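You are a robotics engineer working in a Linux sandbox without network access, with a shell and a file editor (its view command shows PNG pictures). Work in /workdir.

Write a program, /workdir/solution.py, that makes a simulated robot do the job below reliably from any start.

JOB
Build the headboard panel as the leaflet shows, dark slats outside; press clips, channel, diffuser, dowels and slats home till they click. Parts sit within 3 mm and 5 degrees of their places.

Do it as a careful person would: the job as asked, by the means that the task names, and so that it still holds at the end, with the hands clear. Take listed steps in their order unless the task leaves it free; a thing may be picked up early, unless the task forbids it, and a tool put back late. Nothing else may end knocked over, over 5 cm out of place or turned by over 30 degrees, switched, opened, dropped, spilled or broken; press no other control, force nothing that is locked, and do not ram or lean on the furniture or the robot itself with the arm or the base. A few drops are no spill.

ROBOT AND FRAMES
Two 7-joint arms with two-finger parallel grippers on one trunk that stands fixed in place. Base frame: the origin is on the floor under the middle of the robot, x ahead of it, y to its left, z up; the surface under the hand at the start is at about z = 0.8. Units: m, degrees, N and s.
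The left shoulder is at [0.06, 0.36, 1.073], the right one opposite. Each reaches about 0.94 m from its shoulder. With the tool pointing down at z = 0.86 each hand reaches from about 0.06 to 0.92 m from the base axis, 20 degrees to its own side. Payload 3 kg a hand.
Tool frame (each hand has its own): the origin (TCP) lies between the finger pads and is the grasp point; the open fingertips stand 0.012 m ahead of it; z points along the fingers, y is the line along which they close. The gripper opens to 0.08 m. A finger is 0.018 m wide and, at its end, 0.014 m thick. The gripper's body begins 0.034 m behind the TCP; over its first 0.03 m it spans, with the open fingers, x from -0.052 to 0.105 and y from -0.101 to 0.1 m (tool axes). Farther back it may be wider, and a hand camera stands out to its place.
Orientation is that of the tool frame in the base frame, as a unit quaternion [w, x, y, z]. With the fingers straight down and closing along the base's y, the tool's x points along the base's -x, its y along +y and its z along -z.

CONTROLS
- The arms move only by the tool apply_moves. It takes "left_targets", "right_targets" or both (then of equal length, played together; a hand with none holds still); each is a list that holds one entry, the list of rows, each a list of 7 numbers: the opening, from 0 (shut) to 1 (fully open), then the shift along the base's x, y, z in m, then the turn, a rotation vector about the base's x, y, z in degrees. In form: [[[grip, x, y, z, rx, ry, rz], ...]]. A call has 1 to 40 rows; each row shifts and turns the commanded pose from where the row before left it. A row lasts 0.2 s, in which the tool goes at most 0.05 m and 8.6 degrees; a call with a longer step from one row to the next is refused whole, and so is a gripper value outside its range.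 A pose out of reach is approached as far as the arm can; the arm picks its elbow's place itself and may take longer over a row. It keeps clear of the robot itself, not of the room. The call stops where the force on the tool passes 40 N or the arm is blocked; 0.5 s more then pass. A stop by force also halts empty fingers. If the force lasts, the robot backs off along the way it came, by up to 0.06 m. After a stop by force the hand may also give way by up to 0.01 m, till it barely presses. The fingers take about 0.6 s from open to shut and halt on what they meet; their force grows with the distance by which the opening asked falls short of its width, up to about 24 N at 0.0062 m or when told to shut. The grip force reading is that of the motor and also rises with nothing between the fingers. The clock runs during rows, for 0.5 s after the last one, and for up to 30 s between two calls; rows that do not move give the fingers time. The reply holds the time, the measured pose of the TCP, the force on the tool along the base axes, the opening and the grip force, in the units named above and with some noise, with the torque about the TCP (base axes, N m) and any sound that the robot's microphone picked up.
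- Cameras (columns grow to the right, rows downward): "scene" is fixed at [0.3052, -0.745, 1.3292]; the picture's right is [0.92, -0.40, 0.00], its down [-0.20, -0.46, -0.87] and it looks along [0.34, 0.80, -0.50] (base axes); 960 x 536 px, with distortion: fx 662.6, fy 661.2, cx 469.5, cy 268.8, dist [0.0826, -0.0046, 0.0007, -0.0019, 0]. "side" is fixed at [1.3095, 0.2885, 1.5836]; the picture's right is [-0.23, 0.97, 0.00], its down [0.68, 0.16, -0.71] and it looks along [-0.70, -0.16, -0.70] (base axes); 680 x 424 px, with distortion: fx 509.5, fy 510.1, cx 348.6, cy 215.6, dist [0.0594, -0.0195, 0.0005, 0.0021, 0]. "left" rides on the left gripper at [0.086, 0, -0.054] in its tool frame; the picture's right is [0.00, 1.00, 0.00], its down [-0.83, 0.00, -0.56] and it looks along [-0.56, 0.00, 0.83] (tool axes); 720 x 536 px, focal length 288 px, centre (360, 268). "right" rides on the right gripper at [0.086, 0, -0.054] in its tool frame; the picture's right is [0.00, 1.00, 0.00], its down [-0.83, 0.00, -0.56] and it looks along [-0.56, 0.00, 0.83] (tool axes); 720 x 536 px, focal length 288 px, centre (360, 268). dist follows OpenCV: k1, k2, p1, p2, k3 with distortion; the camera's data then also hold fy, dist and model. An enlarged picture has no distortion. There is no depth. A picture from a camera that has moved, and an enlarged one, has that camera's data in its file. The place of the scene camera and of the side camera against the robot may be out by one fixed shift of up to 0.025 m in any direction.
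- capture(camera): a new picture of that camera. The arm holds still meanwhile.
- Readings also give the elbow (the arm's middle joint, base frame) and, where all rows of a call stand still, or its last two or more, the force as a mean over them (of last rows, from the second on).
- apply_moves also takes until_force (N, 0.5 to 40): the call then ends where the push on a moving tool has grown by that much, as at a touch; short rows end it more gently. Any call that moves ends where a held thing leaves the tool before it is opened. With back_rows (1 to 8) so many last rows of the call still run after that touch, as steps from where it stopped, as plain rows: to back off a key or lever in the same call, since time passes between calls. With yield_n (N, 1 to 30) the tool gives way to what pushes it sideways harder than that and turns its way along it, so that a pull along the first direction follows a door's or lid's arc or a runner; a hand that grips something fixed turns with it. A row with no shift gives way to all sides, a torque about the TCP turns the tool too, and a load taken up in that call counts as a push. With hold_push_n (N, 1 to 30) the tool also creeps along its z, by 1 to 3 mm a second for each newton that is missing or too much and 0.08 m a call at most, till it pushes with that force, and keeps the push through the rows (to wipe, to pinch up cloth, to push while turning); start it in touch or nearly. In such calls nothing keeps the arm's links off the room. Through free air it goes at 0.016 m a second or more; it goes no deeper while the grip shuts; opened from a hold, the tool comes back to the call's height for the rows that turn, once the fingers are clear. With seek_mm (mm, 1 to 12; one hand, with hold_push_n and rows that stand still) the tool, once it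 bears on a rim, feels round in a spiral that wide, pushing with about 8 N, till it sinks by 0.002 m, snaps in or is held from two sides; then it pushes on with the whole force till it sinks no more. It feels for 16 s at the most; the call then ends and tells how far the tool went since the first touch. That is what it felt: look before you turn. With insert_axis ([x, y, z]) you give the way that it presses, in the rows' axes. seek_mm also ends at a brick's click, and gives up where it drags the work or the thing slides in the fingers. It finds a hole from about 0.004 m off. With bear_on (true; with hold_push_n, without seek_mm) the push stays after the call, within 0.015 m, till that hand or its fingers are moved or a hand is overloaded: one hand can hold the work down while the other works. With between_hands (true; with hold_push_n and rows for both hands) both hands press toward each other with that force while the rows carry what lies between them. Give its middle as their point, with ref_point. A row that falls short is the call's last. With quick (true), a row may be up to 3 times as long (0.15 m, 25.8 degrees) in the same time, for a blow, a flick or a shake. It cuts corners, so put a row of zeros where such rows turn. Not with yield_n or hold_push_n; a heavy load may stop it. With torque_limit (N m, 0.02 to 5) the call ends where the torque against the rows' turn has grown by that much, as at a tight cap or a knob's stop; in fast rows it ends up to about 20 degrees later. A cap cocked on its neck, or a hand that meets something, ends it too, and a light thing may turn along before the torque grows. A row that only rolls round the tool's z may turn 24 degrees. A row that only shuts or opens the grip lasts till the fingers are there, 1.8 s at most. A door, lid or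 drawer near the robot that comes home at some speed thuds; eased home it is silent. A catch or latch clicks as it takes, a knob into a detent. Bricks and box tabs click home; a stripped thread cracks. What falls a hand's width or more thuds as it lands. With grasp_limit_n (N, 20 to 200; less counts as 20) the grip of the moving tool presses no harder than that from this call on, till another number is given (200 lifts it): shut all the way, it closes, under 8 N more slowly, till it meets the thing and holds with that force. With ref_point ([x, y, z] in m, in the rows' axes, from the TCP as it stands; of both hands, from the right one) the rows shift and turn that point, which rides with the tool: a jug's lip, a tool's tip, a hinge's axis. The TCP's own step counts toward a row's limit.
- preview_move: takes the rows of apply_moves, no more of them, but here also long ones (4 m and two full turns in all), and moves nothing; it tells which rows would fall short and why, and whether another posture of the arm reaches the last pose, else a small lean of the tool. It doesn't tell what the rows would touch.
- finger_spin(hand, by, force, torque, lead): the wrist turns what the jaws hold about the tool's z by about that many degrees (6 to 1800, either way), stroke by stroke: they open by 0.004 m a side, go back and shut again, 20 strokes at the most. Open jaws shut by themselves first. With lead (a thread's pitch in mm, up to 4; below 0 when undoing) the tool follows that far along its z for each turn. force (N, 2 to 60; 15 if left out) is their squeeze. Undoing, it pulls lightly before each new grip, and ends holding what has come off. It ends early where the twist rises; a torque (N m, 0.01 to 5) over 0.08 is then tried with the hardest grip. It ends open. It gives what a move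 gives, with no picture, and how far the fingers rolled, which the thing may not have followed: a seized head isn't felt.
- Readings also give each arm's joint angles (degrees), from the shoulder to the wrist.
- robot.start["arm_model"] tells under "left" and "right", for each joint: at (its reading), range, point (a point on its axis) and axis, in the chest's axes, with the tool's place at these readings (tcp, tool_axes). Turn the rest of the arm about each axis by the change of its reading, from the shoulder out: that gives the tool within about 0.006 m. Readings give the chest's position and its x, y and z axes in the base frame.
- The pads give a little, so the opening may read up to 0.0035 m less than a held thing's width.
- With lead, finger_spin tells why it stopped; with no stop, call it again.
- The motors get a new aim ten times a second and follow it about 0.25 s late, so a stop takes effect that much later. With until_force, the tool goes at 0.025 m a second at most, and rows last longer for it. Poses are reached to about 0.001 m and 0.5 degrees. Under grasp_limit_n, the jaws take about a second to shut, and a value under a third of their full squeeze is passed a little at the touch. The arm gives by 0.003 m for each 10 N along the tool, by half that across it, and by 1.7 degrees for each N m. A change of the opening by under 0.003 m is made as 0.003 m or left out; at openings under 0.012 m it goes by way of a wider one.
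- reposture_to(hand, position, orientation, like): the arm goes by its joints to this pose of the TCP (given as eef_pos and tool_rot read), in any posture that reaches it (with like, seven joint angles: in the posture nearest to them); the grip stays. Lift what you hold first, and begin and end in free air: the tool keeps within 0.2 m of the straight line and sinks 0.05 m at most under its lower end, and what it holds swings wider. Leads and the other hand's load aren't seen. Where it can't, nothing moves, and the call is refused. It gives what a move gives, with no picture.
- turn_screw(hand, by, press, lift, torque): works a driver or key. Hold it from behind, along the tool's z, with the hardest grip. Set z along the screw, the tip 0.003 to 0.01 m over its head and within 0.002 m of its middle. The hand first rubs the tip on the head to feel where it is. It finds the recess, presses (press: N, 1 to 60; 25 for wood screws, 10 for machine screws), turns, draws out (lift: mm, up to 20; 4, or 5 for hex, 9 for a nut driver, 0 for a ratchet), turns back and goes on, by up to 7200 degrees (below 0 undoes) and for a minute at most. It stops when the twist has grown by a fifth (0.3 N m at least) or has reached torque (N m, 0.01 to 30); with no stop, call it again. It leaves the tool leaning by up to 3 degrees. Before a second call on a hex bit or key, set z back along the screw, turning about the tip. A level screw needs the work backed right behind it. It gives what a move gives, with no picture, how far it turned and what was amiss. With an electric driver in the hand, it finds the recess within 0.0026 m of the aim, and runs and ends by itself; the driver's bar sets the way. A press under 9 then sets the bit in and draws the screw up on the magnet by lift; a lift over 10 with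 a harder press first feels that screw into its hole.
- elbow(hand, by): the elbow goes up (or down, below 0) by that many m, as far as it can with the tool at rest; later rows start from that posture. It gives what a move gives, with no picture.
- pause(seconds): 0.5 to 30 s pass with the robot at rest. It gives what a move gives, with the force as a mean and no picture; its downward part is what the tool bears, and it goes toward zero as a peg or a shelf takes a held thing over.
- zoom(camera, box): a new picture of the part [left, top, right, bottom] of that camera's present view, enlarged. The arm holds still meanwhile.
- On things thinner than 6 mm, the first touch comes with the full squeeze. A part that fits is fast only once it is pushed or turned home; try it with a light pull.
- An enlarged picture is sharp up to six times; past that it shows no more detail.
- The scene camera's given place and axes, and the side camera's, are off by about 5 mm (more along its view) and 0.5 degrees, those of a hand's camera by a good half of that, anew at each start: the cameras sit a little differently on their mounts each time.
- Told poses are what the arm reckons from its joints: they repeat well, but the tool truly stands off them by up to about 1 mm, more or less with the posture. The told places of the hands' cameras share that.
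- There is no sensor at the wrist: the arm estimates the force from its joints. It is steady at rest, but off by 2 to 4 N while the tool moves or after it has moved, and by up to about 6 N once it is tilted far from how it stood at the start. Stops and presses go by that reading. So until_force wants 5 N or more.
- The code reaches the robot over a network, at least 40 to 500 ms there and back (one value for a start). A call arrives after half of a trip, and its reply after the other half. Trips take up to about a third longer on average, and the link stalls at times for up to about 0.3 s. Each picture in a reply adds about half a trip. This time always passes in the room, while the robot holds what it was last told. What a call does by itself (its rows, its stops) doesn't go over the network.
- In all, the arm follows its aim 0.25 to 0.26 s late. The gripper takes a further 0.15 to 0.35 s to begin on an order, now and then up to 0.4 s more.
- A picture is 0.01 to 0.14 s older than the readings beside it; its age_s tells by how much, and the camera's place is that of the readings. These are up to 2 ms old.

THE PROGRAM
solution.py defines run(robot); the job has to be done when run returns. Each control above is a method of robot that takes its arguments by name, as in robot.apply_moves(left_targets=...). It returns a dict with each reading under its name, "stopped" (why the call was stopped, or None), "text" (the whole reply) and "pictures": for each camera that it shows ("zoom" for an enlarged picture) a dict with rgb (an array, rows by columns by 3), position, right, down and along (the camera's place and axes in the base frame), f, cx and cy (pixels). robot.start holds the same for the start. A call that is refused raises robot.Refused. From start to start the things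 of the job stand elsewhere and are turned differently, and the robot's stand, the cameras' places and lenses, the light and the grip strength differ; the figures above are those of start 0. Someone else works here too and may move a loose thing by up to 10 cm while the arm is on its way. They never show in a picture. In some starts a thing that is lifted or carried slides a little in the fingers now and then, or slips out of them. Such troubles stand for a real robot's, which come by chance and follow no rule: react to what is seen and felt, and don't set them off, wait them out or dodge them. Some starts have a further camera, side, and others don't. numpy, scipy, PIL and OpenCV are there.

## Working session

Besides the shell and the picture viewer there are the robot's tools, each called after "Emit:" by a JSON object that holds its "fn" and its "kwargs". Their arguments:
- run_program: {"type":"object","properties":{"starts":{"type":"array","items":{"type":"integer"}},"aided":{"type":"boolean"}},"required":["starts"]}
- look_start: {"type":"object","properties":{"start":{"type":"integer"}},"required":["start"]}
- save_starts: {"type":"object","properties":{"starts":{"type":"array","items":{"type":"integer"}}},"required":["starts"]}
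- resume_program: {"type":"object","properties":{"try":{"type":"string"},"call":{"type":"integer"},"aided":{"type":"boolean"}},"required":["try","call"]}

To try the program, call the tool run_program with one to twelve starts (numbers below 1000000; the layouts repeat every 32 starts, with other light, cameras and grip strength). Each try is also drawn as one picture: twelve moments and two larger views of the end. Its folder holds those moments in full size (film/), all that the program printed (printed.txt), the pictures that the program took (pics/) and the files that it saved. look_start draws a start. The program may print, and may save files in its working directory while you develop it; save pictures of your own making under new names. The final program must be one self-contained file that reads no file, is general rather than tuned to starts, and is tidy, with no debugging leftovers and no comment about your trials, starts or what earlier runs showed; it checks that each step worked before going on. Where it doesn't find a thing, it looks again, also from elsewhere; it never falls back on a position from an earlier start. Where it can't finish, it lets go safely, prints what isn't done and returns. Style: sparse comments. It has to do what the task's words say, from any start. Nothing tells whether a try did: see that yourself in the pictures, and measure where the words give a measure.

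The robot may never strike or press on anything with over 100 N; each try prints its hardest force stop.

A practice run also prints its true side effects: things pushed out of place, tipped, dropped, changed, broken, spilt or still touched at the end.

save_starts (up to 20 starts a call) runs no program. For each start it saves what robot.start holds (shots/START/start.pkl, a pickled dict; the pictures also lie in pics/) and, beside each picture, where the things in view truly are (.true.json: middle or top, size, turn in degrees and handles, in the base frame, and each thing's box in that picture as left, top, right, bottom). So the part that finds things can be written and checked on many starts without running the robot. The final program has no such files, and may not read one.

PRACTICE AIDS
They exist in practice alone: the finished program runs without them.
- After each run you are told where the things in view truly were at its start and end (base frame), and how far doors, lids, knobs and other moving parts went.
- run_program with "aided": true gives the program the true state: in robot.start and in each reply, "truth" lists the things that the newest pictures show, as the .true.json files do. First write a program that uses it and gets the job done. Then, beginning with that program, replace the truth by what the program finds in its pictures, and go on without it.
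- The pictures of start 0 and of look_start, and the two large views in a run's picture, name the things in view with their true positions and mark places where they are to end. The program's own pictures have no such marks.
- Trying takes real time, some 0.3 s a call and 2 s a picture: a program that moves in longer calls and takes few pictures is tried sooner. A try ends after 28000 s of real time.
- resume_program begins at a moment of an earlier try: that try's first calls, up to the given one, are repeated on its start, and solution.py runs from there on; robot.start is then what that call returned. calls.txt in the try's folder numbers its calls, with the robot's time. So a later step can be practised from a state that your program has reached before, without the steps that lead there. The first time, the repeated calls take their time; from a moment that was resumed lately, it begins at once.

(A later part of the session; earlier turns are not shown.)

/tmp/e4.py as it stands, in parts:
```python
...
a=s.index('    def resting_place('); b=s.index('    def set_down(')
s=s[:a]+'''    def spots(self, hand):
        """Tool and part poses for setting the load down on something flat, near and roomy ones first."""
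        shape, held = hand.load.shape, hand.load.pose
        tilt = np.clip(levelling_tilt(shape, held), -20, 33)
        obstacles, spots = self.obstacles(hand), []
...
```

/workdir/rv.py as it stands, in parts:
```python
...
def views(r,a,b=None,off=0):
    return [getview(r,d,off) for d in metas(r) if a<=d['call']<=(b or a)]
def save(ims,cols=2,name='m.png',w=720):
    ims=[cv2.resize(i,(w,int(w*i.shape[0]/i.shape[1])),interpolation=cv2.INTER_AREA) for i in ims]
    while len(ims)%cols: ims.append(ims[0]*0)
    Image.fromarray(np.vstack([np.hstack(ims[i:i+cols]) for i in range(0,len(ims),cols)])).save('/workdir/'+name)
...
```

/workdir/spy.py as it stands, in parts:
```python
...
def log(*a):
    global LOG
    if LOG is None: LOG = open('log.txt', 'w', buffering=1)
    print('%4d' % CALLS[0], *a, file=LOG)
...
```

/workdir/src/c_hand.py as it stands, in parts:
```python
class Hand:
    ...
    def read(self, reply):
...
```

```bash
cd /workdir && sed -n 290,545p src/h_job.py; cat spy.py build.sh rv.py ed.py
```

```text
        taker.load, giver.load = Thing(DOWEL, squared(DOWEL, taker.pose.inv() @ seen)), None
        giver.set_opening(0.024)
        giver.go(giver.aim.moved(-giver.aim.R[:, 2] * 0.06), step=0.03)
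        self.park(giver)
        self.carry(taker, taker.aim.moved(UP * 0.03))
        taker.repose(downward(taker.aim.p))
        return True

    def track_board(self, hand, view):
        """Follows the board, which has some play in its jig."""
        others = self.built(hand.board)[len(FIXTURES):]
        if hand.load:
            others.append(Thing(hand.load.shape, view.tool @ hand.load.pose))
        guess = scan(RING_EDGES, [hand.board], MM * lattice(steps(3, 0.75), steps(3, 0.75), (0,)), [view], 0.4 * MM, others)[0]
        board, quality = fit_pose(RING_EDGES, guess, [view], (0.9, 0.6), (2, 2, 0.7, 0.1, 0.1, 0.5), others)
        log("board", hand.name, (board.p - hand.board.p) / MM, "yaw %.2f q %.2f" % (board.yaw, quality))  # DEV
        if quality > 0.5:
            hand.board = Pose(board.p, rz(board.yaw))
        return quality > 0.5

    def beside(self, hand, tool, height, side=1):
        """A pose near this one from which the camera sees past the fingers and their load."""
        aside = side * tool.R[:, 1] * np.sign(tool.R[:, 1] @ (self.board.p - tool.p + 0.05 * (hand.shoulder - tool.p)))
        return hand.within_reach(tool.moved(0.04 * aside + UP * (self.board.p[2] + SAFE + height - tool.p[2])))

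    def install(self, hand, homes):
        """Puts the load into one of the homes; tells whether it did, else the part has to be gripped anew."""
        load, fitting = hand.load, FITTINGS[hand.load.shape]
        home = None
        for attempt in range(4):
            ways = self.ways(hand, [home] if home else homes)
            if not ways:
                return False
            home, part = ways[0]
            self.carry(hand, self.over(hand, hand.aim), self.beside(hand, hand.board @ part @ load.pose.inv(), 0, (-1) ** attempt))
            view = hand.look()
            self.check_load(hand, view if load.shape.size[0] > 0.1 else None)
            if not self.track_board(hand, view) and attempt < 2 or not self.ways(hand, [home]):
                continue
            goal = hand.board @ part @ load.pose.inv()
            if load.shape is BAR:
                goal.p[2] = hand.board.p[2] + RIM + TIP
            self.tried = Attempt(hand, home)
            if self.insert(hand, goal, fitting):
                return True
            height = (hand.pose.p[2] - goal.p[2]) / MM
            freed = hand.feel(hand.aim.moved(UP * max(fitting.free + 6 - height, 6) * MM), force=9)
            if height > fitting.free + 3:
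                raise Trouble("something is in the way of the " + load.shape.name)
            if not freed:
                self.let_go(hand, 0.006)
                return True
        return False

    def ways(self, hand, homes):
        load = hand.load
        ways = ways_home(hand, load.shape, load.pose, homes, self.built(hand.board))
        shared = [home for home, _ in ways_home(self.partner(hand), load.shape, load.pose, homes, [])]
        return sorted(ways, key=lambda way: way[0] in shared) if load.shape.rod else ways

    def insert(self, hand, goal, fitting):
        """Lowers the load into place, presses it home and lets go; tells whether it went in."""
        shape = hand.load.shape
        height = lambda: (hand.pose.p[2] - goal.p[2]) / MM
        inward = unit((hand.shoulder - goal.p) * [1, 1, 0]) * MM
        hover = goal.moved(UP * (fitting.free + 3) * MM + 0.2 * inward)
        self.carry(hand, Pose(hover.p * [1, 1, 0] + UP * hand.aim.p[2], hover.R))
        if hand.creep(hover):
            hand.settle(hover)
        rel = lambda tag: log("  ", tag, (hand.pose.p - goal.p) / MM, "F", hand.force, "w %.1f" % (hand.width / MM), "snaps", hand.snaps, (hand.stopped or "")[:60])  # DEV
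        rel("hover")  # DEV
        hand.feel(hand.aim.moved(-UP * (height() + (-0.5 if shape is BAR else 1.5)) * MM), 2 * MM, 6)
        rel("touch")  # DEV
        if hand.holds and fitting.entered < height() < fitting.free + 3:
            tip = hand.pose.R @ hand.load.pose.p
            hand.push(7, TWIST if shape.rod else CIRCLE, ref_point=tip.tolist())
            rel("dither")  # DEV
        if hand.holds and fitting.entered < height() < fitting.free + 3:
            hand.push(10, seek_mm=3)
            rel("seek")  # DEV
        if not hand.holds:
            raise Trouble("the %s has slipped out" % shape.name)
        if height() > fitting.entered:
            return False
        last, drift = 0, 0.11 if shape.rod else 0.06
        for force in {BAR: (), RAIL: (8,), DOWEL: (13, 18)}.get(shape, (14, 20, 26)):
            if self.tried.felt or height() < -2:
                break
            hand.push(force, np.r_[np.tile([*(inward * drift * (force - last) / 3), 0, 0, 0], (3, 1)), np.zeros((4, 6))])
            last = force
            rel("push %d" % force)  # DEV
        self.tried.seated = not fitting.clicks and height() < 1.8
        self.let_go(hand, 0.012 if shape is BAR else 0.006)
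        return True

    def offset(self, hand, shape, home, side):
        """Looks at a part in its home; returns how far it is off (mm, in the board's axes), or None."""
        place = hand.board @ home.p
        yaw = hand.yaw if abs(wrap(hand.yaw - home.yaw, 180)) < 20 or shape.size[0] < 0.1 else home.yaw
        hand.grip = max(hand.grip, 0.6)
        hand.go(self.over(hand, hand.aim), self.beside(hand, downward(place, yaw), 0.02, side))
        view = hand.look()
        self.placed.append(Thing(shape, home))
        self.track_board(hand, view)
        self.placed.pop()
        pose, worth = refine_placed(shape, hand.board @ home, view, self.built(hand.board))
        found = hand.board.inv() @ pose
        gaps = np.array([found @ end - home @ end for end in (vec(shape.size[0] / 2, 0, 0) * s for s in (-1, 1))]) / MM
        log("placed", shape.name, "gaps", gaps.ravel(), "worth %.2f" % worth, "felt", self.tried.felt)  # DEV
        return abs(gaps).max(0) if worth > 0.45 else None

    def press(self, hand, shape, home, step):
        """Presses on the middle of the part with shut fingertips, ever harder till it clicks."""
        point = home.p * [1, 1, 0] + vec(0, 0.05 * hand.side * (shape is RAIL), Thing(shape, home).top + TIP)
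        tool = hand.board @ downward(point, -90 * hand.side if shape is RAIL else 0)
        hand.grip = 0.0
        hand.go(self.over(hand, hand.aim), self.over(hand, tool))
        hand.feel(tool.moved(-UP * 2 * MM), force=6)
        row, clicks = [0, *(step * (0.15 * hand.inward - UP)), 0, 0, 0], FITTINGS[shape].clicks
        for _ in range(int(9 * MM / step) + 1 if clicks else 1):
            free = hand.play([row] * 3 + hand.still(1))
            log("   top", (hand.pose.p - tool.p) / MM, hand.force, hand.snaps, (hand.stopped or "")[:70])  # DEV
            if not free or self.tried.felt:
                break
        hand.go(self.over(hand, tool), step=0.015)

    def secure(self, shape, homes):
        """Makes sure that the part just tried is home, pressing it again if need be, and ticks that home off."""
        tried, hand, home, clicks = self.tried, self.tried.hand, self.tried.home, FITTINGS[shape].clicks
        if hand.stretch(downward(hand.board @ home.p)) > 0.706:
            hand = self.partner(hand)
        self.park(self.partner(hand))
        for step in (1.5 * MM, 3 * MM, 5 * MM, None):
            gaps = self.offset(hand, shape, home, 1)
            if gaps is None or gaps[:2].max() > 2.8:
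                gaps = self.offset(hand, shape, home, -1)
            if gaps is None and tried.felt:
                break
            if gaps is None or gaps[:2].max() > 2.8 or gaps[2] > 2.2 and (step is None or shape is BAR):
                self.tried = None
                raise Trouble("the %s does not sit in its place" % shape.name)
            if gaps[2] <= 2.2 and (tried.felt or not clicks or step is None):
                break
            self.press(hand, shape, home, step)
        if clicks and not tried.felt:
            print("One %s is in its place and was pressed hard, but no click was heard." % shape.name)
        self.placed.append(Thing(shape, home))
        self.wanted[shape] -= 1
        self.tried = None
        homes.remove(home)

    def advance(self, shape, homes):
        """Fits one part, or at least brings one to a better place."""
        things = [t for t in self.loose if t.shape is shape]
        for thing, home in product(things, homes):
            if is_over(self.board.inv() @ thing.pose, home, shape):
                self.tried = Attempt(min(self.hands, key=lambda h: h.stretch(downward(thing.pose.p))), home)
                self.loose.remove(thing)
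                return
        plan = self.choose(things, homes)
        if plan is None:
            raise Trouble("no %s is found that can be gripped" % shape.name)
        promise, hand, thing, grip, _ = plan
        self.inspect(hand, thing, grip)
        plan = self.choose([thing], homes, [hand])
        if plan is None or plan[0] < promise - 4:
            return
        _, _, _, grip, direct = plan
        log("plan", hand.name, shape.name, "direct" if direct else "move", "score %.1f margin %.1f opening %.1f" % (plan[0], grip.margin / MM, grip.opening / MM), show(self.board.inv() @ grip.tool @ Pose([0, 0, 0], DOWN)))  # DEV
        self.pick(hand, thing, grip)
        if direct and shape.rod and not stands(thing):
            direct = self.hand_over(hand)
            hand = self.partner(hand) if direct else hand
        if not (direct and self.install(hand, homes)):
            self.set_down(hand, homes)

    def recover(self, homes):
        """Empties both hands and draws them back."""
        for hand in sorted(self.hands, key=lambda h: h.holds):
            for _ in range(3):
                try:
                    hand.wait()
                    hand.aim = hand.pose
                    if hand.pose.R[2, 2] > -0.75:
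                        hand.go(hand.aim.moved(-hand.aim.R[:, 2] * 0.05), step=0.02)
                        hand.repose(downward(hand.aim.p + [0, hand.side * 0.05, 0]))
                    if hand.holds and hand.load:
                        self.set_down(hand, homes)
                    hand.load = None
                    hand.go(self.over(hand, hand.aim), step=0.015)
                    self.park(hand)
                    break
                except (Trouble, self.robot.Refused) as trouble:
                    log("recover:", trouble)  # DEV
                    continue

    def complete(self, shape, homes):
        """Fills the homes; after a setback it looks everything over again."""
        stale, effort, setbacks = False, 0, 0
        while homes:
            count = len(homes)
            try:
                if self.tried:
                    self.secure(shape, homes)
                elif stale:
                    self.survey(wide=setbacks > 1 and (setbacks % 2 or not any(t.shape is shape for t in self.loose)))
                    stale = False
                else:
                    self.advance(shape, homes)
            except (Trouble, self.robot.Refused) as trouble:
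                log("TROUBLE", trouble)  # DEV
                give_up()  # DEV
                stale, setbacks = True, setbacks + 1
                if setbacks > 8:
                    raise
                self.recover(homes)
            effort, setbacks = (effort + 1, setbacks) if len(homes) == count else (0, 0)
            if effort > 40:
                raise Trouble("the %s cannot be brought home" % shape.name)


def can_pass(held):
    return -17 * MM < held.p[0] < -8.5 * MM and 3 * MM < held.p[2] < 12 * MM and abs(held.R[2, 0]) < 0.12


def is_over(pose, home, shape):
    """Whether the part has entered this home."""
    gap = (pose.p - home.p) / MM
    return (np.linalg.norm(gap[:2]) < 2.5 and gap[2] < FITTINGS[shape].entered and abs(pose.R[:, 0] @ home.R[:, 0]) > 0.995
            and (shape.rod or pose.R[2, 2] > 0.9))


FINGERTIPS = Shape("fingertips", (18, 38, 23))
TWIST = np.outer((8, 8, -8, -8, -8, -8, 8, 8, 0), (0, 0, 0, 0, 0, 1))
CIRCLE = np.pad(np.diff(np.r_[[[0, 0, 0]], circle(8)[0], [[1, 0, 0], [0, 0, 0]]], axis=0) * 0.9 * MM, ((0, 0), (0, 3)))


def run(robot):
    robot = Spy(robot)  # DEV
    job = Job(robot)
    try:
        if not restore(job):  # DEV
          job.prepare()  # DEV2
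        for shape, homes in STEPS:
            homes = [h for h in homes if not any(np.allclose(t.pose.p, h.p) for t in job.placed)]  # DEV
            if homes:  # DEV
              job.complete(shape, list(homes))  # DEV2
        for hand in job.hands:
            job.park(hand)
        print("The panel is assembled.")
    except (Trouble, robot.Refused) as trouble:
        job.recover([])
        missing = ", ".join("%d x %s" % (job.wanted[shape], shape.name) for shape, _ in STEPS if job.wanted[shape])
        print("Stopped, because %s. Not fitted: %s." % (trouble, missing))


import pickle, os, time, traceback, glob
np.set_printoptions(suppress=True, precision=1, linewidth=200)
LOG = None
CALLS = [0]
META = []
def log(*a):
    global LOG
    if LOG is None: LOG = open('log.txt', 'w', buffering=1)
    print('%4d' % CALLS[0], *a, file=LOG)
def show(p): return '%s yaw %.1f rv %s' % (np.round(p.p * 1e3, 1), p.yaw, np.round(rotvec(rz(-p.yaw) @ p.R)[:2], 1))
def seen(h, v):
    with open('views.pkl', 'ab') as f:
        pickle.dump(dict(call=CALLS[0], hand=h.name, f=v.f, cx=v.centre[0] + .5, cy=v.centre[1] + .5, tp=v.tool.p, tR=v.tool.R, op=v.opening, mp=h.mount.p, mR=h.mount.R, neutral=h.neutral,
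                         board=None if h.board is None else (h.board.p, h.board.R), load=None if h.load is None else (h.load.shape.name, h.load.pose.p, h.load.pose.R)), f)
class Spy:
    def __init__(s, robot):
        s.r = robot; s.Refused = robot.Refused; s.start = robot.start; s.f = open('trace.txt', 'w', buffering=1)
        if 'arm_model' not in s.start: s.start['arm_model'] = pickle.load(open('/workdir/shots/2/start.pkl', 'rb'))['arm_model']
    def __getattr__(s, n):
        def call(**k):
            try: r = getattr(s.r, n)(**k)
            except s.Refused as e:
                print(CALLS[0], n, 'REFUSED', e, file=s.f); raise
            CALLS[0] += 1
            if n not in ('capture', 'zoom'):
                h = k.get('hand') or ('left' if 'left_targets' in k else 'right')
                who = '/'.join(f.name for f in traceback.extract_stack()[-5:-1])
                extra = [l for l in r['text'].split('\n') if not l.startswith(('left', 'right', 'chest', 'clock', 'stops so'))]
                print(CALLS[0], 't%.0f cpu%.0f' % (r['clock'], time.process_time()), who, h[0], np.array(r[h + '_eef_pos']) * 1e3, 'F', np.array(r[h + '_wrist_force']), 'w%.1f' % (r[h + '_gripper_width'] * 1e3),
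                      np.round(r[h + '_joint angles'], 2 if 'settle' in who else 0).tolist(), {a: b for a, b in k.items() if a in ('until_force', 'hold_push_n', 'seek_mm')} or '', extra or '', file=s.f)
            return r
        return call
NAMES = {s.name: s for s in (RACK, RAIL, PALE, DARK, BAR, DIFFUSER, CHANNEL, DOWEL, CLIP)}
def _t(ts): return [(t.shape.name, t.pose.p, t.pose.R, t.worth) for t in ts]
_advance = Job.advance
def advance(job, shape, homes):
    pickle.dump(dict(call=CALLS[0], loose=_t(job.loose), placed=_t(job.placed), wanted={s.name: n for s, n in job.wanted.items()}, board=(job.board.p, job.board.R),
                     hands=[(h.mount.p, h.mount.R, h.board.p, h.board.R, h.neutral, h.grip, h.aim.p, h.aim.R) for h in job.hands]), open('state_%04d.pkl' % CALLS[0], 'wb'))
    log('--- advance', shape.name, len(homes), 'cpu %.0f' % time.process_time())
    return _advance(job, shape, homes)
Job.advance = advance
def load_state(job, f):
    S = pickle.load(open(f, 'rb')); T = lambda l: [Thing(NAMES[n], Pose(p, R), w) for n, p, R, w in l]
    job.loose, job.placed, job.wanted, job.board = T(S['loose']), T(S['placed']), {NAMES[n]: c for n, c in S['wanted'].items()}, Pose(*S['board'])
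    for h, c in zip(job.hands, S['hands']):
        h.mount, h.board, h.neutral, h.grip, h.aim = Pose(*c[:2]), Pose(*c[2:4]), c[4], c[5], Pose(*c[6:])
    return S
def restore(job):
    if job.robot.start['clock'] < .5: return False
    CALLS[0] = load_state(job, open('/workdir/resume.txt').read().strip())['call']
    return True
TROUBLES = [0]
def give_up(limit=14):
    TROUBLES[0] += 1
    if TROUBLES[0] >= limit: raise Trouble('DEV LIMIT')
#!/bin/bash
# build.sh: dev build (with spy.py); build.sh final: strips the DEV lines
cd /workdir
if [ "$1" = final ]; then cat src/[a-y]_*.py | sed -E 's/^( +)  ([^ ].*)  # DEV2$/\1\2/' | grep -v '# DEV$' > solution.py
else cat src/[a-y]_*.py spy.py "$@" > solution.py; fi
python3 -m py_compile solution.py
from dev import *
from PIL import Image
def rundir(r):
    return r if '/' in r else sorted(glob.glob('/workdir/runs/*'+r))[-1]
def metas(r):
    out=[]
    with open(rundir(r)+'/views.pkl','rb') as f:
        while True:
            try: out.append(pickle.load(f))
            except EOFError: break
    fs=sorted((f for f in glob.glob(rundir(r)+'/pics/*.png') if not os.path.basename(f).startswith('000_')),key=lambda f:int(os.path.basename(f).split('_')[0]))
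    for d,f in zip(out[::-1],fs[::-1]): d['file']=f
    return out
def getview(r,d,off=0):
    d=dict(d); d['rgb']=np.array(Image.open(d['file']).convert('RGB'))
    v=unpack(d); v.neutral=d['neutral']; v.call=d['call']
    v.board=None if d['board'] is None else Pose(*d['board'])
    v.load=None if d['load'] is None else Thing(NAMES[d['load'][0]],Pose(*d['load'][1:]))
    return v
def views(r,a,b=None,off=0):
    return [getview(r,d,off) for d in metas(r) if a<=d['call']<=(b or a)]
def save(ims,cols=2,name='m.png',w=720):
    ims=[cv2.resize(i,(w,int(w*i.shape[0]/i.shape[1])),interpolation=cv2.INTER_AREA) for i in ims]
    while len(ims)%cols: ims.append(ims[0]*0)
    Image.fromarray(np.vstack([np.hstack(ims[i:i+cols]) for i in range(0,len(ims),cols)])).save('/workdir/'+name)
def logpose(r,call,word='inspect'):
    line=[l for l in open(rundir(r)+'/log.txt') if l.startswith('%4d %s'%(call,word))][0]
    p=vec(*map(float,line.split('[')[1].split(']')[0].split()))*MM; yaw=float(line.split('yaw')[1].split()[0]); rv_=[float(x) for x in line.split('[')[2].split(']')[0].split()]
    return Pose(p,rz(yaw)@turn(rv_+[0]))
class FakeRobot:
    Refused=KeyError
    def __init__(s): s.start=pickle.load(open('/workdir/shots/2/start.pkl','rb'))
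def offjob(r,call):
    job=Job(FakeRobot()); load_state(job,rundir(r)+'/state_%04d.pkl'%call)
    for h in job.hands: h.pose=h.aim
    return job
def openhomes(job,shape):
    return [h for s,hs in STEPS if s is shape for h in hs if not any(np.allclose(t.pose.p,h.p) for t in job.placed)]
def sub(f,a,b):
    f='/workdir/src/'+f+'.py' if '.' not in f else f
    s=open(f).read(); assert s.count(a)==1,(f,a,s.count(a)); open(f,'w').write(s.replace(a,b))
```

```bash
cd /workdir && sed -n 1,30p runs/023_start99/log.txt | cut -c1-260; python3 -c "
from rv import *
vs=[v for v in views('023_start99',930,1000)]
print([(v.call,round(v.f)) for v in vs])
sel=[v for v in vs if v.call in (955,957,959,968,970,978)]
save([v.rgb for v in sel],cols=3,w=600)
"
```

```text
 933 --- advance dowel 1 cpu 2
 933 TROUBLE no dowel is found that can be gripped
 966 survey [('rack', -115, 280, -13, 0.97), ('pale slat', 35, 255, -9, 0.95), ('pale slat', -47, 465, -12, 0.9), ('dark slat', 35, 190, -9, 0.94), ('dark slat', 126, 374, -9, 0.9), ('dowel', -4, -42, 15, 0.8)]
 966 --- advance dowel 1 cpu 17
 970 inspect left dowel [ -4.1 -42.1  15.2] yaw 169.0 rv [121.6  11.8] moved 0.2 worth 0.92 last 0.91
 970 plan left dowel direct score 14.9 margin 5.0 opening 20.0 [ -4.  -42.1  30.6] yaw -11.0 rv [-0.   0.2]
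 974 picked left dowel width 8.6 of 10.0 off [ 0.1  0.3 -0.2]
 979 held left dowel [ 0.2 -0.  15.2] -> [ 4.3 -0.1 15.4] turn [-0.  24.2 -0. ] worth 0.89
 979 board left [-1.9  1.4  0. ] yaw -0.07 q 0.16
 979 set down left dowel [46.9 90.5 15.6] yaw 180.0 rv [132.4   0.1] tilt -20
 985 --- advance dowel 1 cpu 19
 990 inspect left dowel [44.9 91.2 15. ] yaw -157.8 rv [-115.1   22.8] moved 2.2 worth 0.91 last 0.89
 990 plan left dowel direct score 20.0 margin 5.0 opening 20.0 [44.9 91.2 30.4] yaw -7.8 rv [-0.1  0.1]
 993 picked left dowel width 8.8 of 10.0 off [ 0.4  0.1 -0.5]
 998 held left dowel [ 0.4 -0.  14.9] -> [ 0.8  0.1 14.9] turn [-0.1  0.5  0. ] worth 0.94
 998 board left [ 1.9 -2.9 -0.2] yaw -0.05 q 0.13
1001 held left dowel [ 0.8  0.1 14.9] -> [ 0.8  0.1 14.9] turn [ 0.  0. -0.] worth 0.93
1001 board left [-0.8  2.  -0.1] yaw -0.02 q 0.25
1004 held left dowel [ 0.8  0.1 14.9] -> [ 1.1  0.1 15.1] turn [-0.1  0.8 -0. ] worth 0.90
1004 board left [1.2 3.  0.1] yaw -0.21 q 0.21
1012    hover [-0.2 -0.3 15. ] F [ 0.2 -0.8 -1.2] w 8.8 snaps 0 
1013    touch [ 0.1  0.2 11.7] F [ 0.3 -0.4 -0.3] w 8.8 snaps 0 stopped in row 5 (left hand): the force on the tool changed 
1014    dither [ 1.5  0.6 11.6] F [-3.2  0.7  8.9] w 8.8 snaps 0 
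1015    seek [ 0.6 -1.6  8.7] F [ 3.4 -2.6  5.9] w 8.8 snaps 0 
1020 held left dowel [ 1.1  0.1 15.1] -> [ 1.3  0.  13.6] turn [ 0.1  0.4 -0. ] worth 0.94
1020 board left [ 1.7  1.2 -0.2] yaw -0.15 q 0.34
1028    hover [-0.4  0.1 14.9] F [ 0.4 -0.3 -1.9] w 8.8 snaps 0 
1029    touch [-0.4  0.1 11.6] F [ 1.  -0.6 -1.2] w 8.8 snaps 0 stopped in row 5 (left hand): the force on the tool changed 
1030    dither [ 0.5  0.1 11.7] F [-1.   0.3  6.8] w 8.8 snaps 0 
1031    seek [-0.9 -0.7  7.9] F [ 3.1 -2.6  5.7] w 8.8 snaps 0 
[(941, 288), (943, 288), (945, 288), (947, 288), (949, 288), (951, 288), (955, 288), (957, 288), (959, 288), (961, 288), (963, 288), (965, 288), (968, 1164), (970, 978), (978, 288), (979, 1066), (988, 918), (990, 793), (997, 288), (998, 1064), (1000, 288)]
```

View /workdir/m.png

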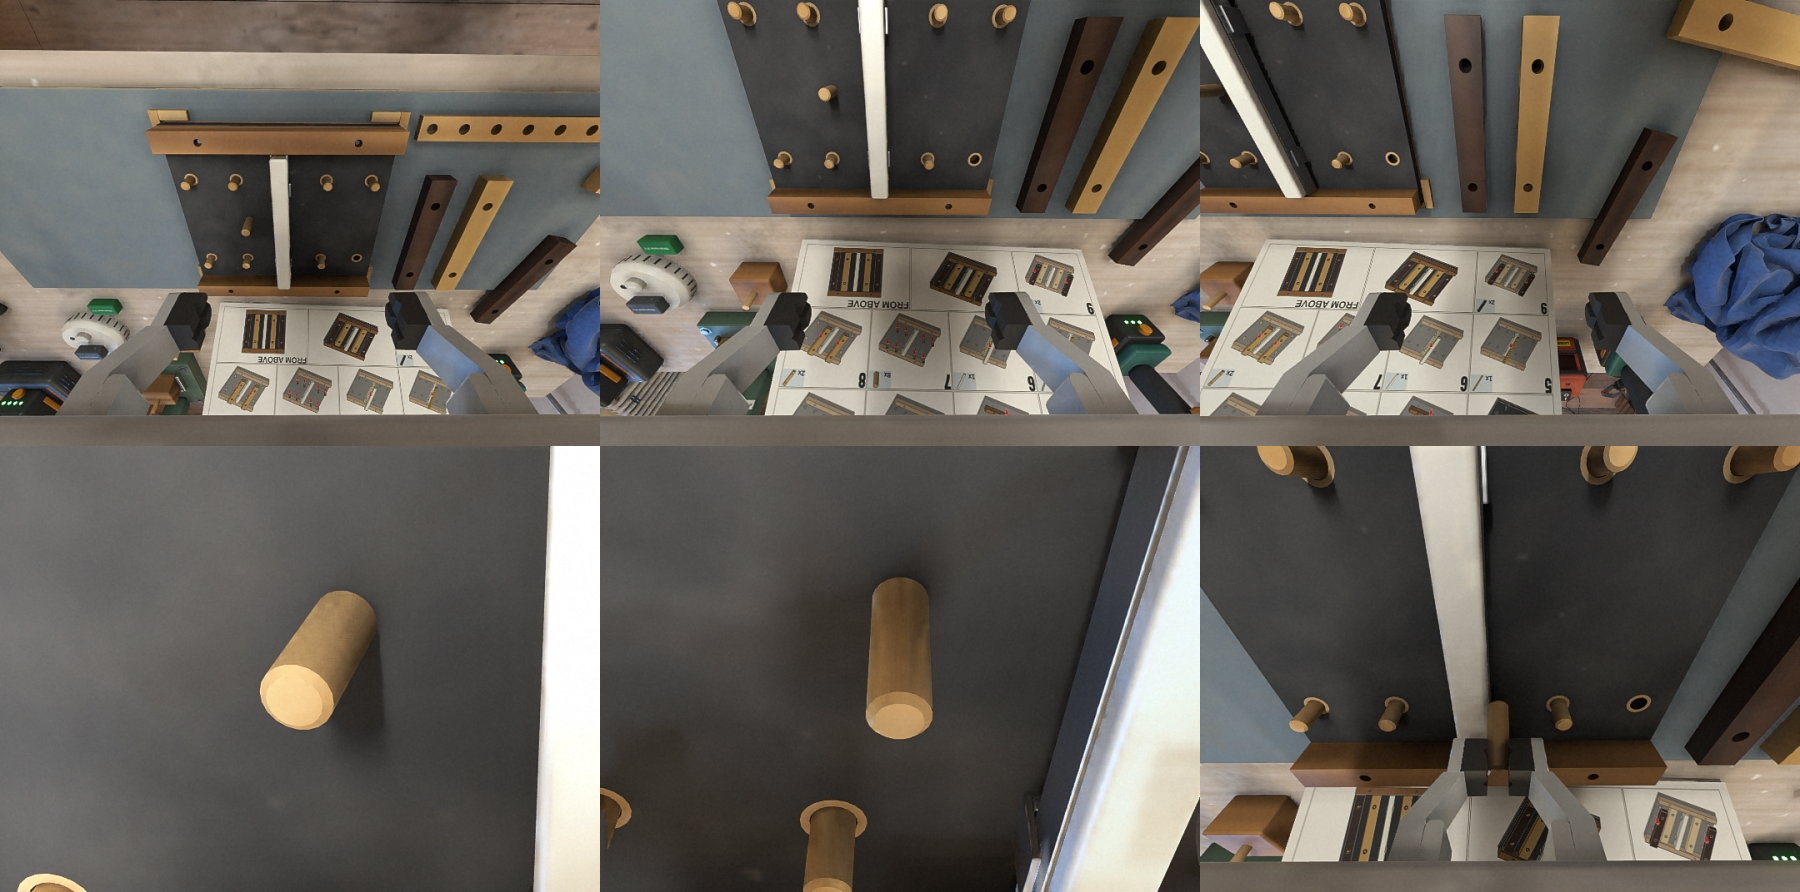

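```bash
cd /workdir; python3 - <<'E'
import glob,re,collections,numpy as np
Q=collections.defaultdict(list)
for f in sorted(glob.glob('/workdir/runs/02[012]_*/log.txt')):
    L=open(f).read().split('\n'); shape=None
    for i,l in enumerate(L):
        m=re.search(r'--- advance (.*?) (\d+) cpu',l)
        if m: shape=m.group(1)+('' if 'slat' not in m.group(1) else m.group(2))
        m=re.search(r'board \w+ \[(.*?)\] yaw (\S+) q (\S+)',l)
        if m:
            kind='install' if ' held ' in L[i-1] else 'offset'
            Q[shape,kind].append((float(m.group(3)),np.linalg.norm([float(x) for x in m.group(1).split()][:2])))
for k,v in Q.items():
    v=np.array(v); print(k,len(v),'q',np.percentile(v[:,0],[0,5,25,50,100]).round(2),'fails',(v[:,0]<=.5).sum(),'shift',np.percentile(v[:,1],[50,90,100]).round(1))
E
grep -h "held .* dowel" runs/02[012]_*/log.txt | python3 -c "
import sys,re,numpy as np
T=[]
for l in sys.stdin:
    g=re.findall(r'\[(.*?)\]',l); a,b,t=[np.array(x.split(),float) for x in g[:3]]
    if a[2]>12: T.append([*(b-a),t[1]])
T=np.array(T); print(len(T)); print(np.percentile(abs(T),[50,90,97,100],axis=0).round(1))"
```

```text
('rail', 'install') 39 q [0.56 0.58 0.62 0.64 0.73] fails 0 shift [0.6 1.2 1.9]
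('rail', 'offset') 38 q [0.48 0.5  0.56 0.58 0.72] fails 3 shift [0.6 1.  1.3]
('clip', 'install') 40 q [0.49 0.52 0.55 0.57 0.69] fails 2 shift [0.6 0.9 1.7]
('clip', 'offset') 38 q [0.48 0.51 0.54 0.57 0.69] fails 1 shift [0.2 0.5 0.9]
('channel', 'install') 20 q [0.49 0.5  0.58 0.61 0.68] fails 2 shift [0.4 0.8 0.9]
('channel', 'offset') 22 q [0.47 0.5  0.51 0.55 0.7 ] fails 2 shift [0.3 0.6 0.7]
('diode bar', 'install') 19 q [0.52 0.53 0.6  0.62 0.72] fails 0 shift [0.4 0.5 0.8]
('diode bar', 'offset') 19 q [0.35 0.47 0.52 0.55 0.68] fails 3 shift [0.4 0.6 0.8]
('diffuser', 'install') 17 q [0.56 0.58 0.6  0.62 0.7 ] fails 0 shift [0.2 0.5 0.8]
('diffuser', 'offset') 20 q [0.47 0.5  0.52 0.56 0.68] fails 2 shift [0.4 0.7 0.9]
('dowel', 'install') 128 q [0.53 0.55 0.6  0.63 0.73] fails 0 shift [0.3 0.8 1.7]
('dowel', 'offset') 214 q [0.5  0.55 0.59 0.62 0.73] fails 2 shift [0.2 0.5 1. ]
('pale slat2', 'install') 15 q [0.59 0.59 0.6  0.61 0.65] fails 0 shift [0.4 0.7 1.3]
('pale slat2', 'offset') 15 q [0.55 0.56 0.59 0.61 0.64] fails 0 shift [0.3 0.5 0.6]
('pale slat1', 'install') 15 q [0.58 0.58 0.6  0.62 0.66] fails 0 shift [0.3 0.5 0.5]
('pale slat1', 'offset') 15 q [0.58 0.59 0.61 0.61 0.66] fails 0 shift [0.3 0.5 0.5]
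('dark slat2', 'install') 15 q [0.61 0.63 0.66 0.68 0.7 ] fails 0 shift [0.2 0.4 0.6]
('dark slat2', 'offset') 15 q [0.57 0.58 0.62 0.66 0.78] fails 0 shift [0.3 0.8 0.8]
('dark slat1', 'install') 15 q [0.56 0.61 0.68 0.68 0.74] fails 0 shift [0.5 1.  1.1]
('dark slat1', 'offset') 23 q [0. 0. 0. 0. 0.] fails 23 shift [4.2 4.2 4.2]
128
[[ 0.5  0.   0.5  0.5]
 [ 1.2  0.1  1.2  2.9]
 [ 1.7  0.1  1.5  4.1]
 [ 3.1  0.2  1.9 24.2]]
```

```bash
cd /workdir && for s in 99 100 101 102 105; do grep -h " survey " runs/022_start$s/log.txt | cut -c1-900 | sed -n '1p;$p'; echo; done; grep -h TROUBLE runs/02[012]*/log.txt | cut -c6-70 | sort | uniq -c | sort -rn
```

```text
  74 survey [('rack', -115, 280, -13, 0.97), ('rail', 1, -400, -7, 0.94), ('rail', 0, -345, -7, 0.89), ('pale slat', 35, 255, -9, 0.95), ('pale slat', -47, 465, -12, 0.9), ('dark slat', 35, 190, -9, 0.95), ('dark slat', 125, 374, -9, 0.9), ('diode bar', 36, -237, -14, 0.85), ('diffuser', 36, -287, -7, 0.79), ('dowel', -17, 318, -13, 0.84), ('dowel', 11, 322, -13, 0.83), ('dowel', 88, 475, -22, 0.82), ('dowel', -46, 289, -13, 0.81), ('dowel', -82, 209, -13, 0.81), ('dowel', -165, 191, -22, 0.8), ('dowel', -168, 370, -22, 0.8), ('dowel', 131, 302, -13, 0.75), ('channel', 36, -185, -11, 0.83), ('clip', -108, -234, -10, 0.81), ('clip', -157, -126, -14, 0.78)]
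1222 survey [('rack', -115, 280, -13, 0.96), ('pale slat', 35, 255, -9, 0.92), ('pale slat', -47, 465, -12, 0.9), ('dark slat', 126, 374, -9, 0.9), ('dark slat', 35, 190, -9, 0.89), ('dowel', -127, -110, -6, 0.75)]

  74 survey [('rack', -115, 280, -13, 0.97), ('rail', 0, -400, -7, 0.94), ('rail', 0, -345, -7, 0.88), ('pale slat', 35, 255, -9, 0.95), ('pale slat', 35, 384, -9, 0.95), ('dark slat', 35, 190, -9, 0.94), ('dark slat', 35, 320, -9, 0.89), ('diode bar', 44, -221, -14, 0.84), ('diffuser', 35, -289, -12, 0.88), ('dowel', -146, 406, -13, 0.87), ('dowel', -80, 233, -13, 0.86), ('dowel', -25, 476, -22, 0.85), ('dowel', -161, 196, -17, 0.84), ('dowel', -162, 332, -22, 0.83), ('dowel', -165, -16, -22, 0.8), ('dowel', -170, 392, -22, 0.79), ('dowel', 3, 463, -22, 0.78), ('channel', 35, -185, -11, 0.85), ('clip', -155, -214, -12, 0.8), ('clip', -113, -291, -10, 0.79)]
 769 survey [('rack', -115, 280, -13, 0.97), ('pale slat', 35, 255, -9, 0.95), ('pale slat', 35, 385, -9, 0.95), ('dark slat', 35, 190, -9, 0.95), ('dark slat', 35, 320, -9, 0.89), ('dowel', -165, -16, -22, 0.78)]

  74 survey [('rack', -115, 280, -13, 0.96), ('rail', 0, -400, -7, 0.92), ('rail', 49, -324, -7, 0.87), ('pale slat', 35, 255, -9, 0.94), ('pale slat', 35, 385, -9, 0.94), ('dark slat', 35, 190, -9, 0.9), ('dark slat', 35, 320, -9, 0.87), ('diode bar', 35, -238, -14, 0.82), ('diffuser', 35, -290, -12, 0.85), ('dowel', -82, 163, -13, 0.84), ('dowel', -127, 468, -22, 0.84), ('dowel', -145, 159, -13, 0.8), ('dowel', -173, -83, -22, 0.79), ('dowel', -145, 188, -13, 0.76), ('dowel', -86, 480, -22, 0.76), ('dowel', -13, 428, -13, 0.75), ('dowel', -161, 298, -22, 0.74), ('channel', 98, -193, -11, 0.78), ('clip', -122, -154, -10, 0.73), ('clip', -53, -286, 4, 0.64)]
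 242 survey [('rack', -115, 280, -13, 0.96), ('pale slat', 35, 385, -9, 0.94), ('pale slat', 35, 255, -9, 0.93), ('dark slat', 35, 190, -9, 0.93), ('dark slat', 35, 320, -9, 0.88), ('diode bar', 35, -238, -14, 0.82), ('diffuser', 35, -292, -12, 0.84), ('dowel', -128, 468, -22, 0.83), ('dowel', -82, 163, -13, 0.83), ('dowel', -173, -83, -22, 0.79), ('dowel', -145, 159, -13, 0.78), ('dowel', -144, 187, -13, 0.76), ('dowel', -13, 428, -13, 0.75), ('dowel', -161, 298, -22, 0.74), ('dowel', -86, 480, -22, 0.74), ('channel', 98, -193, -11, 0.8), ('clip', -82, -246, -10, 0.76)]

  74 survey [('rack', -115, 280, -13, 0.96), ('rail', 1, -399, -7, 0.92), ('rail', 1, -344, -7, 0.87), ('pale slat', 35, 255, -9, 0.95), ('pale slat', -5, 528, -18, 0.87), ('dark slat', 35, 190, -9, 0.93), ('dark slat', 35, 320, -9, 0.88), ('diode bar', 36, -236, -14, 0.8), ('diffuser', 36, -288, -12, 0.86), ('dowel', -119, 428, -13, 0.85), ('dowel', -146, 76, -13, 0.84), ('dowel', -165, 333, -22, 0.83), ('dowel', 103, 402, -13, 0.82), ('dowel', -151, 442, -22, 0.8), ('dowel', -142, 123, -13, 0.79), ('dowel', -79, 219, -13, 0.79), ('dowel', -86, 350, -13, 0.74), ('channel', 35, -184, -10, 0.82), ('clip', -92, -279, -10, 0.77), ('clip', -162, -173, -16, 0.71)]
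  74 survey [('rack', -115, 280, -13, 0.96), ('rail', 1, -399, -7, 0.92), ('rail', 1, -344, -7, 0.87), ('pale slat', 35, 255, -9, 0.95), ('pale slat', -5, 528, -18, 0.87), ('dark slat', 35, 190, -9, 0.93), ('dark slat', 35, 320, -9, 0.88), ('diode bar', 36, -236, -14, 0.8), ('diffuser', 36, -288, -12, 0.86), ('dowel', -119, 428, -13, 0.85), ('dowel', -146, 76, -13, 0.84), ('dowel', -165, 333, -22, 0.83), ('dowel', 103, 402, -13, 0.82), ('dowel', -151, 442, -22, 0.8), ('dowel', -142, 123, -13, 0.79), ('dowel', -79, 219, -13, 0.79), ('dowel', -86, 350, -13, 0.74), ('channel', 35, -184, -10, 0.82), ('clip', -92, -279, -10, 0.77), ('clip', -162, -173, -16, 0.71)]

  74 survey [('rack', -115, 280, -13, 0.96), ('rail', -1, -399, -7, 0.92), ('rail', -2, -344, -7, 0.86), ('pale slat', 35, 255, -9, 0.95), ('pale slat', 35, 385, -9, 0.93), ('dark slat', 35, 190, -9, 0.89), ('dark slat', 35, 320, -9, 0.87), ('diode bar', 33, -215, -14, 0.8), ('diffuser', 34, -290, -12, 0.85), ('dowel', -134, 402, -13, 0.85), ('dowel', 128, 476, -22, 0.83), ('dowel', -171, 382, -22, 0.79), ('dowel', -146, 205, -13, 0.78), ('dowel', -90, 478, -22, 0.77), ('dowel', -56, 424, -13, 0.76), ('dowel', -161, 241, -22, 0.75), ('dowel', -174, -29, -22, 0.73), ('channel', 33, -185, -11, 0.8), ('clip', -146, -182, -10, 0.72), ('clip', -141, -250, -10, 0.72)]
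  74 survey [('rack', -115, 280, -13, 0.96), ('rail', -1, -399, -7, 0.92), ('rail', -2, -344, -7, 0.86), ('pale slat', 35, 255, -9, 0.95), ('pale slat', 35, 385, -9, 0.93), ('dark slat', 35, 190, -9, 0.89), ('dark slat', 35, 320, -9, 0.87), ('diode bar', 33, -215, -14, 0.8), ('diffuser', 34, -290, -12, 0.85), ('dowel', -134, 402, -13, 0.85), ('dowel', 128, 476, -22, 0.83), ('dowel', -171, 382, -22, 0.79), ('dowel', -146, 205, -13, 0.78), ('dowel', -90, 478, -22, 0.77), ('dowel', -56, 424, -13, 0.76), ('dowel', -161, 241, -22, 0.75), ('dowel', -174, -29, -22, 0.73), ('channel', 33, -185, -11, 0.8), ('clip', -146, -182, -10, 0.72), ('clip', -141, -250, -10, 0.72)]

      9 TROUBLE the left arm falls short
      9 TROUBLE no dowel is found that can be gripped
      8 TROUBLE no diode bar is found that can be gripped
      6 TROUBLE the dowel has slipped out
      5 TROUBLE no diffuser is found that can be gripped
      4 TROUBLE the grip on the dowel is not right
      4 TROUBLE the dowel is not where it was
      4 TROUBLE the diffuser is not where it was
      3 TROUBLE the right arm was stopped: stopped in row 5 (right hand):
      3 TROUBLE the rail is not where it was
      2 TROUBLE there is no room to put the dowel down
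      2 TROUBLE the grip on the clip is not right
      2 TROUBLE the clip is not where it was
      2 TROUBLE something is in the way of the fingers at the dowel
      1 TROUBLE the right arm was stopped: stopped in row 9 (right hand):
      1 TROUBLE the right arm was stopped: stopped in row 7 (right hand):
      1 TROUBLE the right arm was stopped: stopped in row 4 (right hand):
      1 TROUBLE the left arm was stopped: stopped in row 7 (left hand): t
      1 TROUBLE the left arm was stopped: stopped in row 4 (left hand): t
      1 TROUBLE the left arm was stopped: stopped in row 11 (left hand): 
      1 TROUBLE the diode bar does not sit in its place
      1 TROUBLE the channel is not where it was
```

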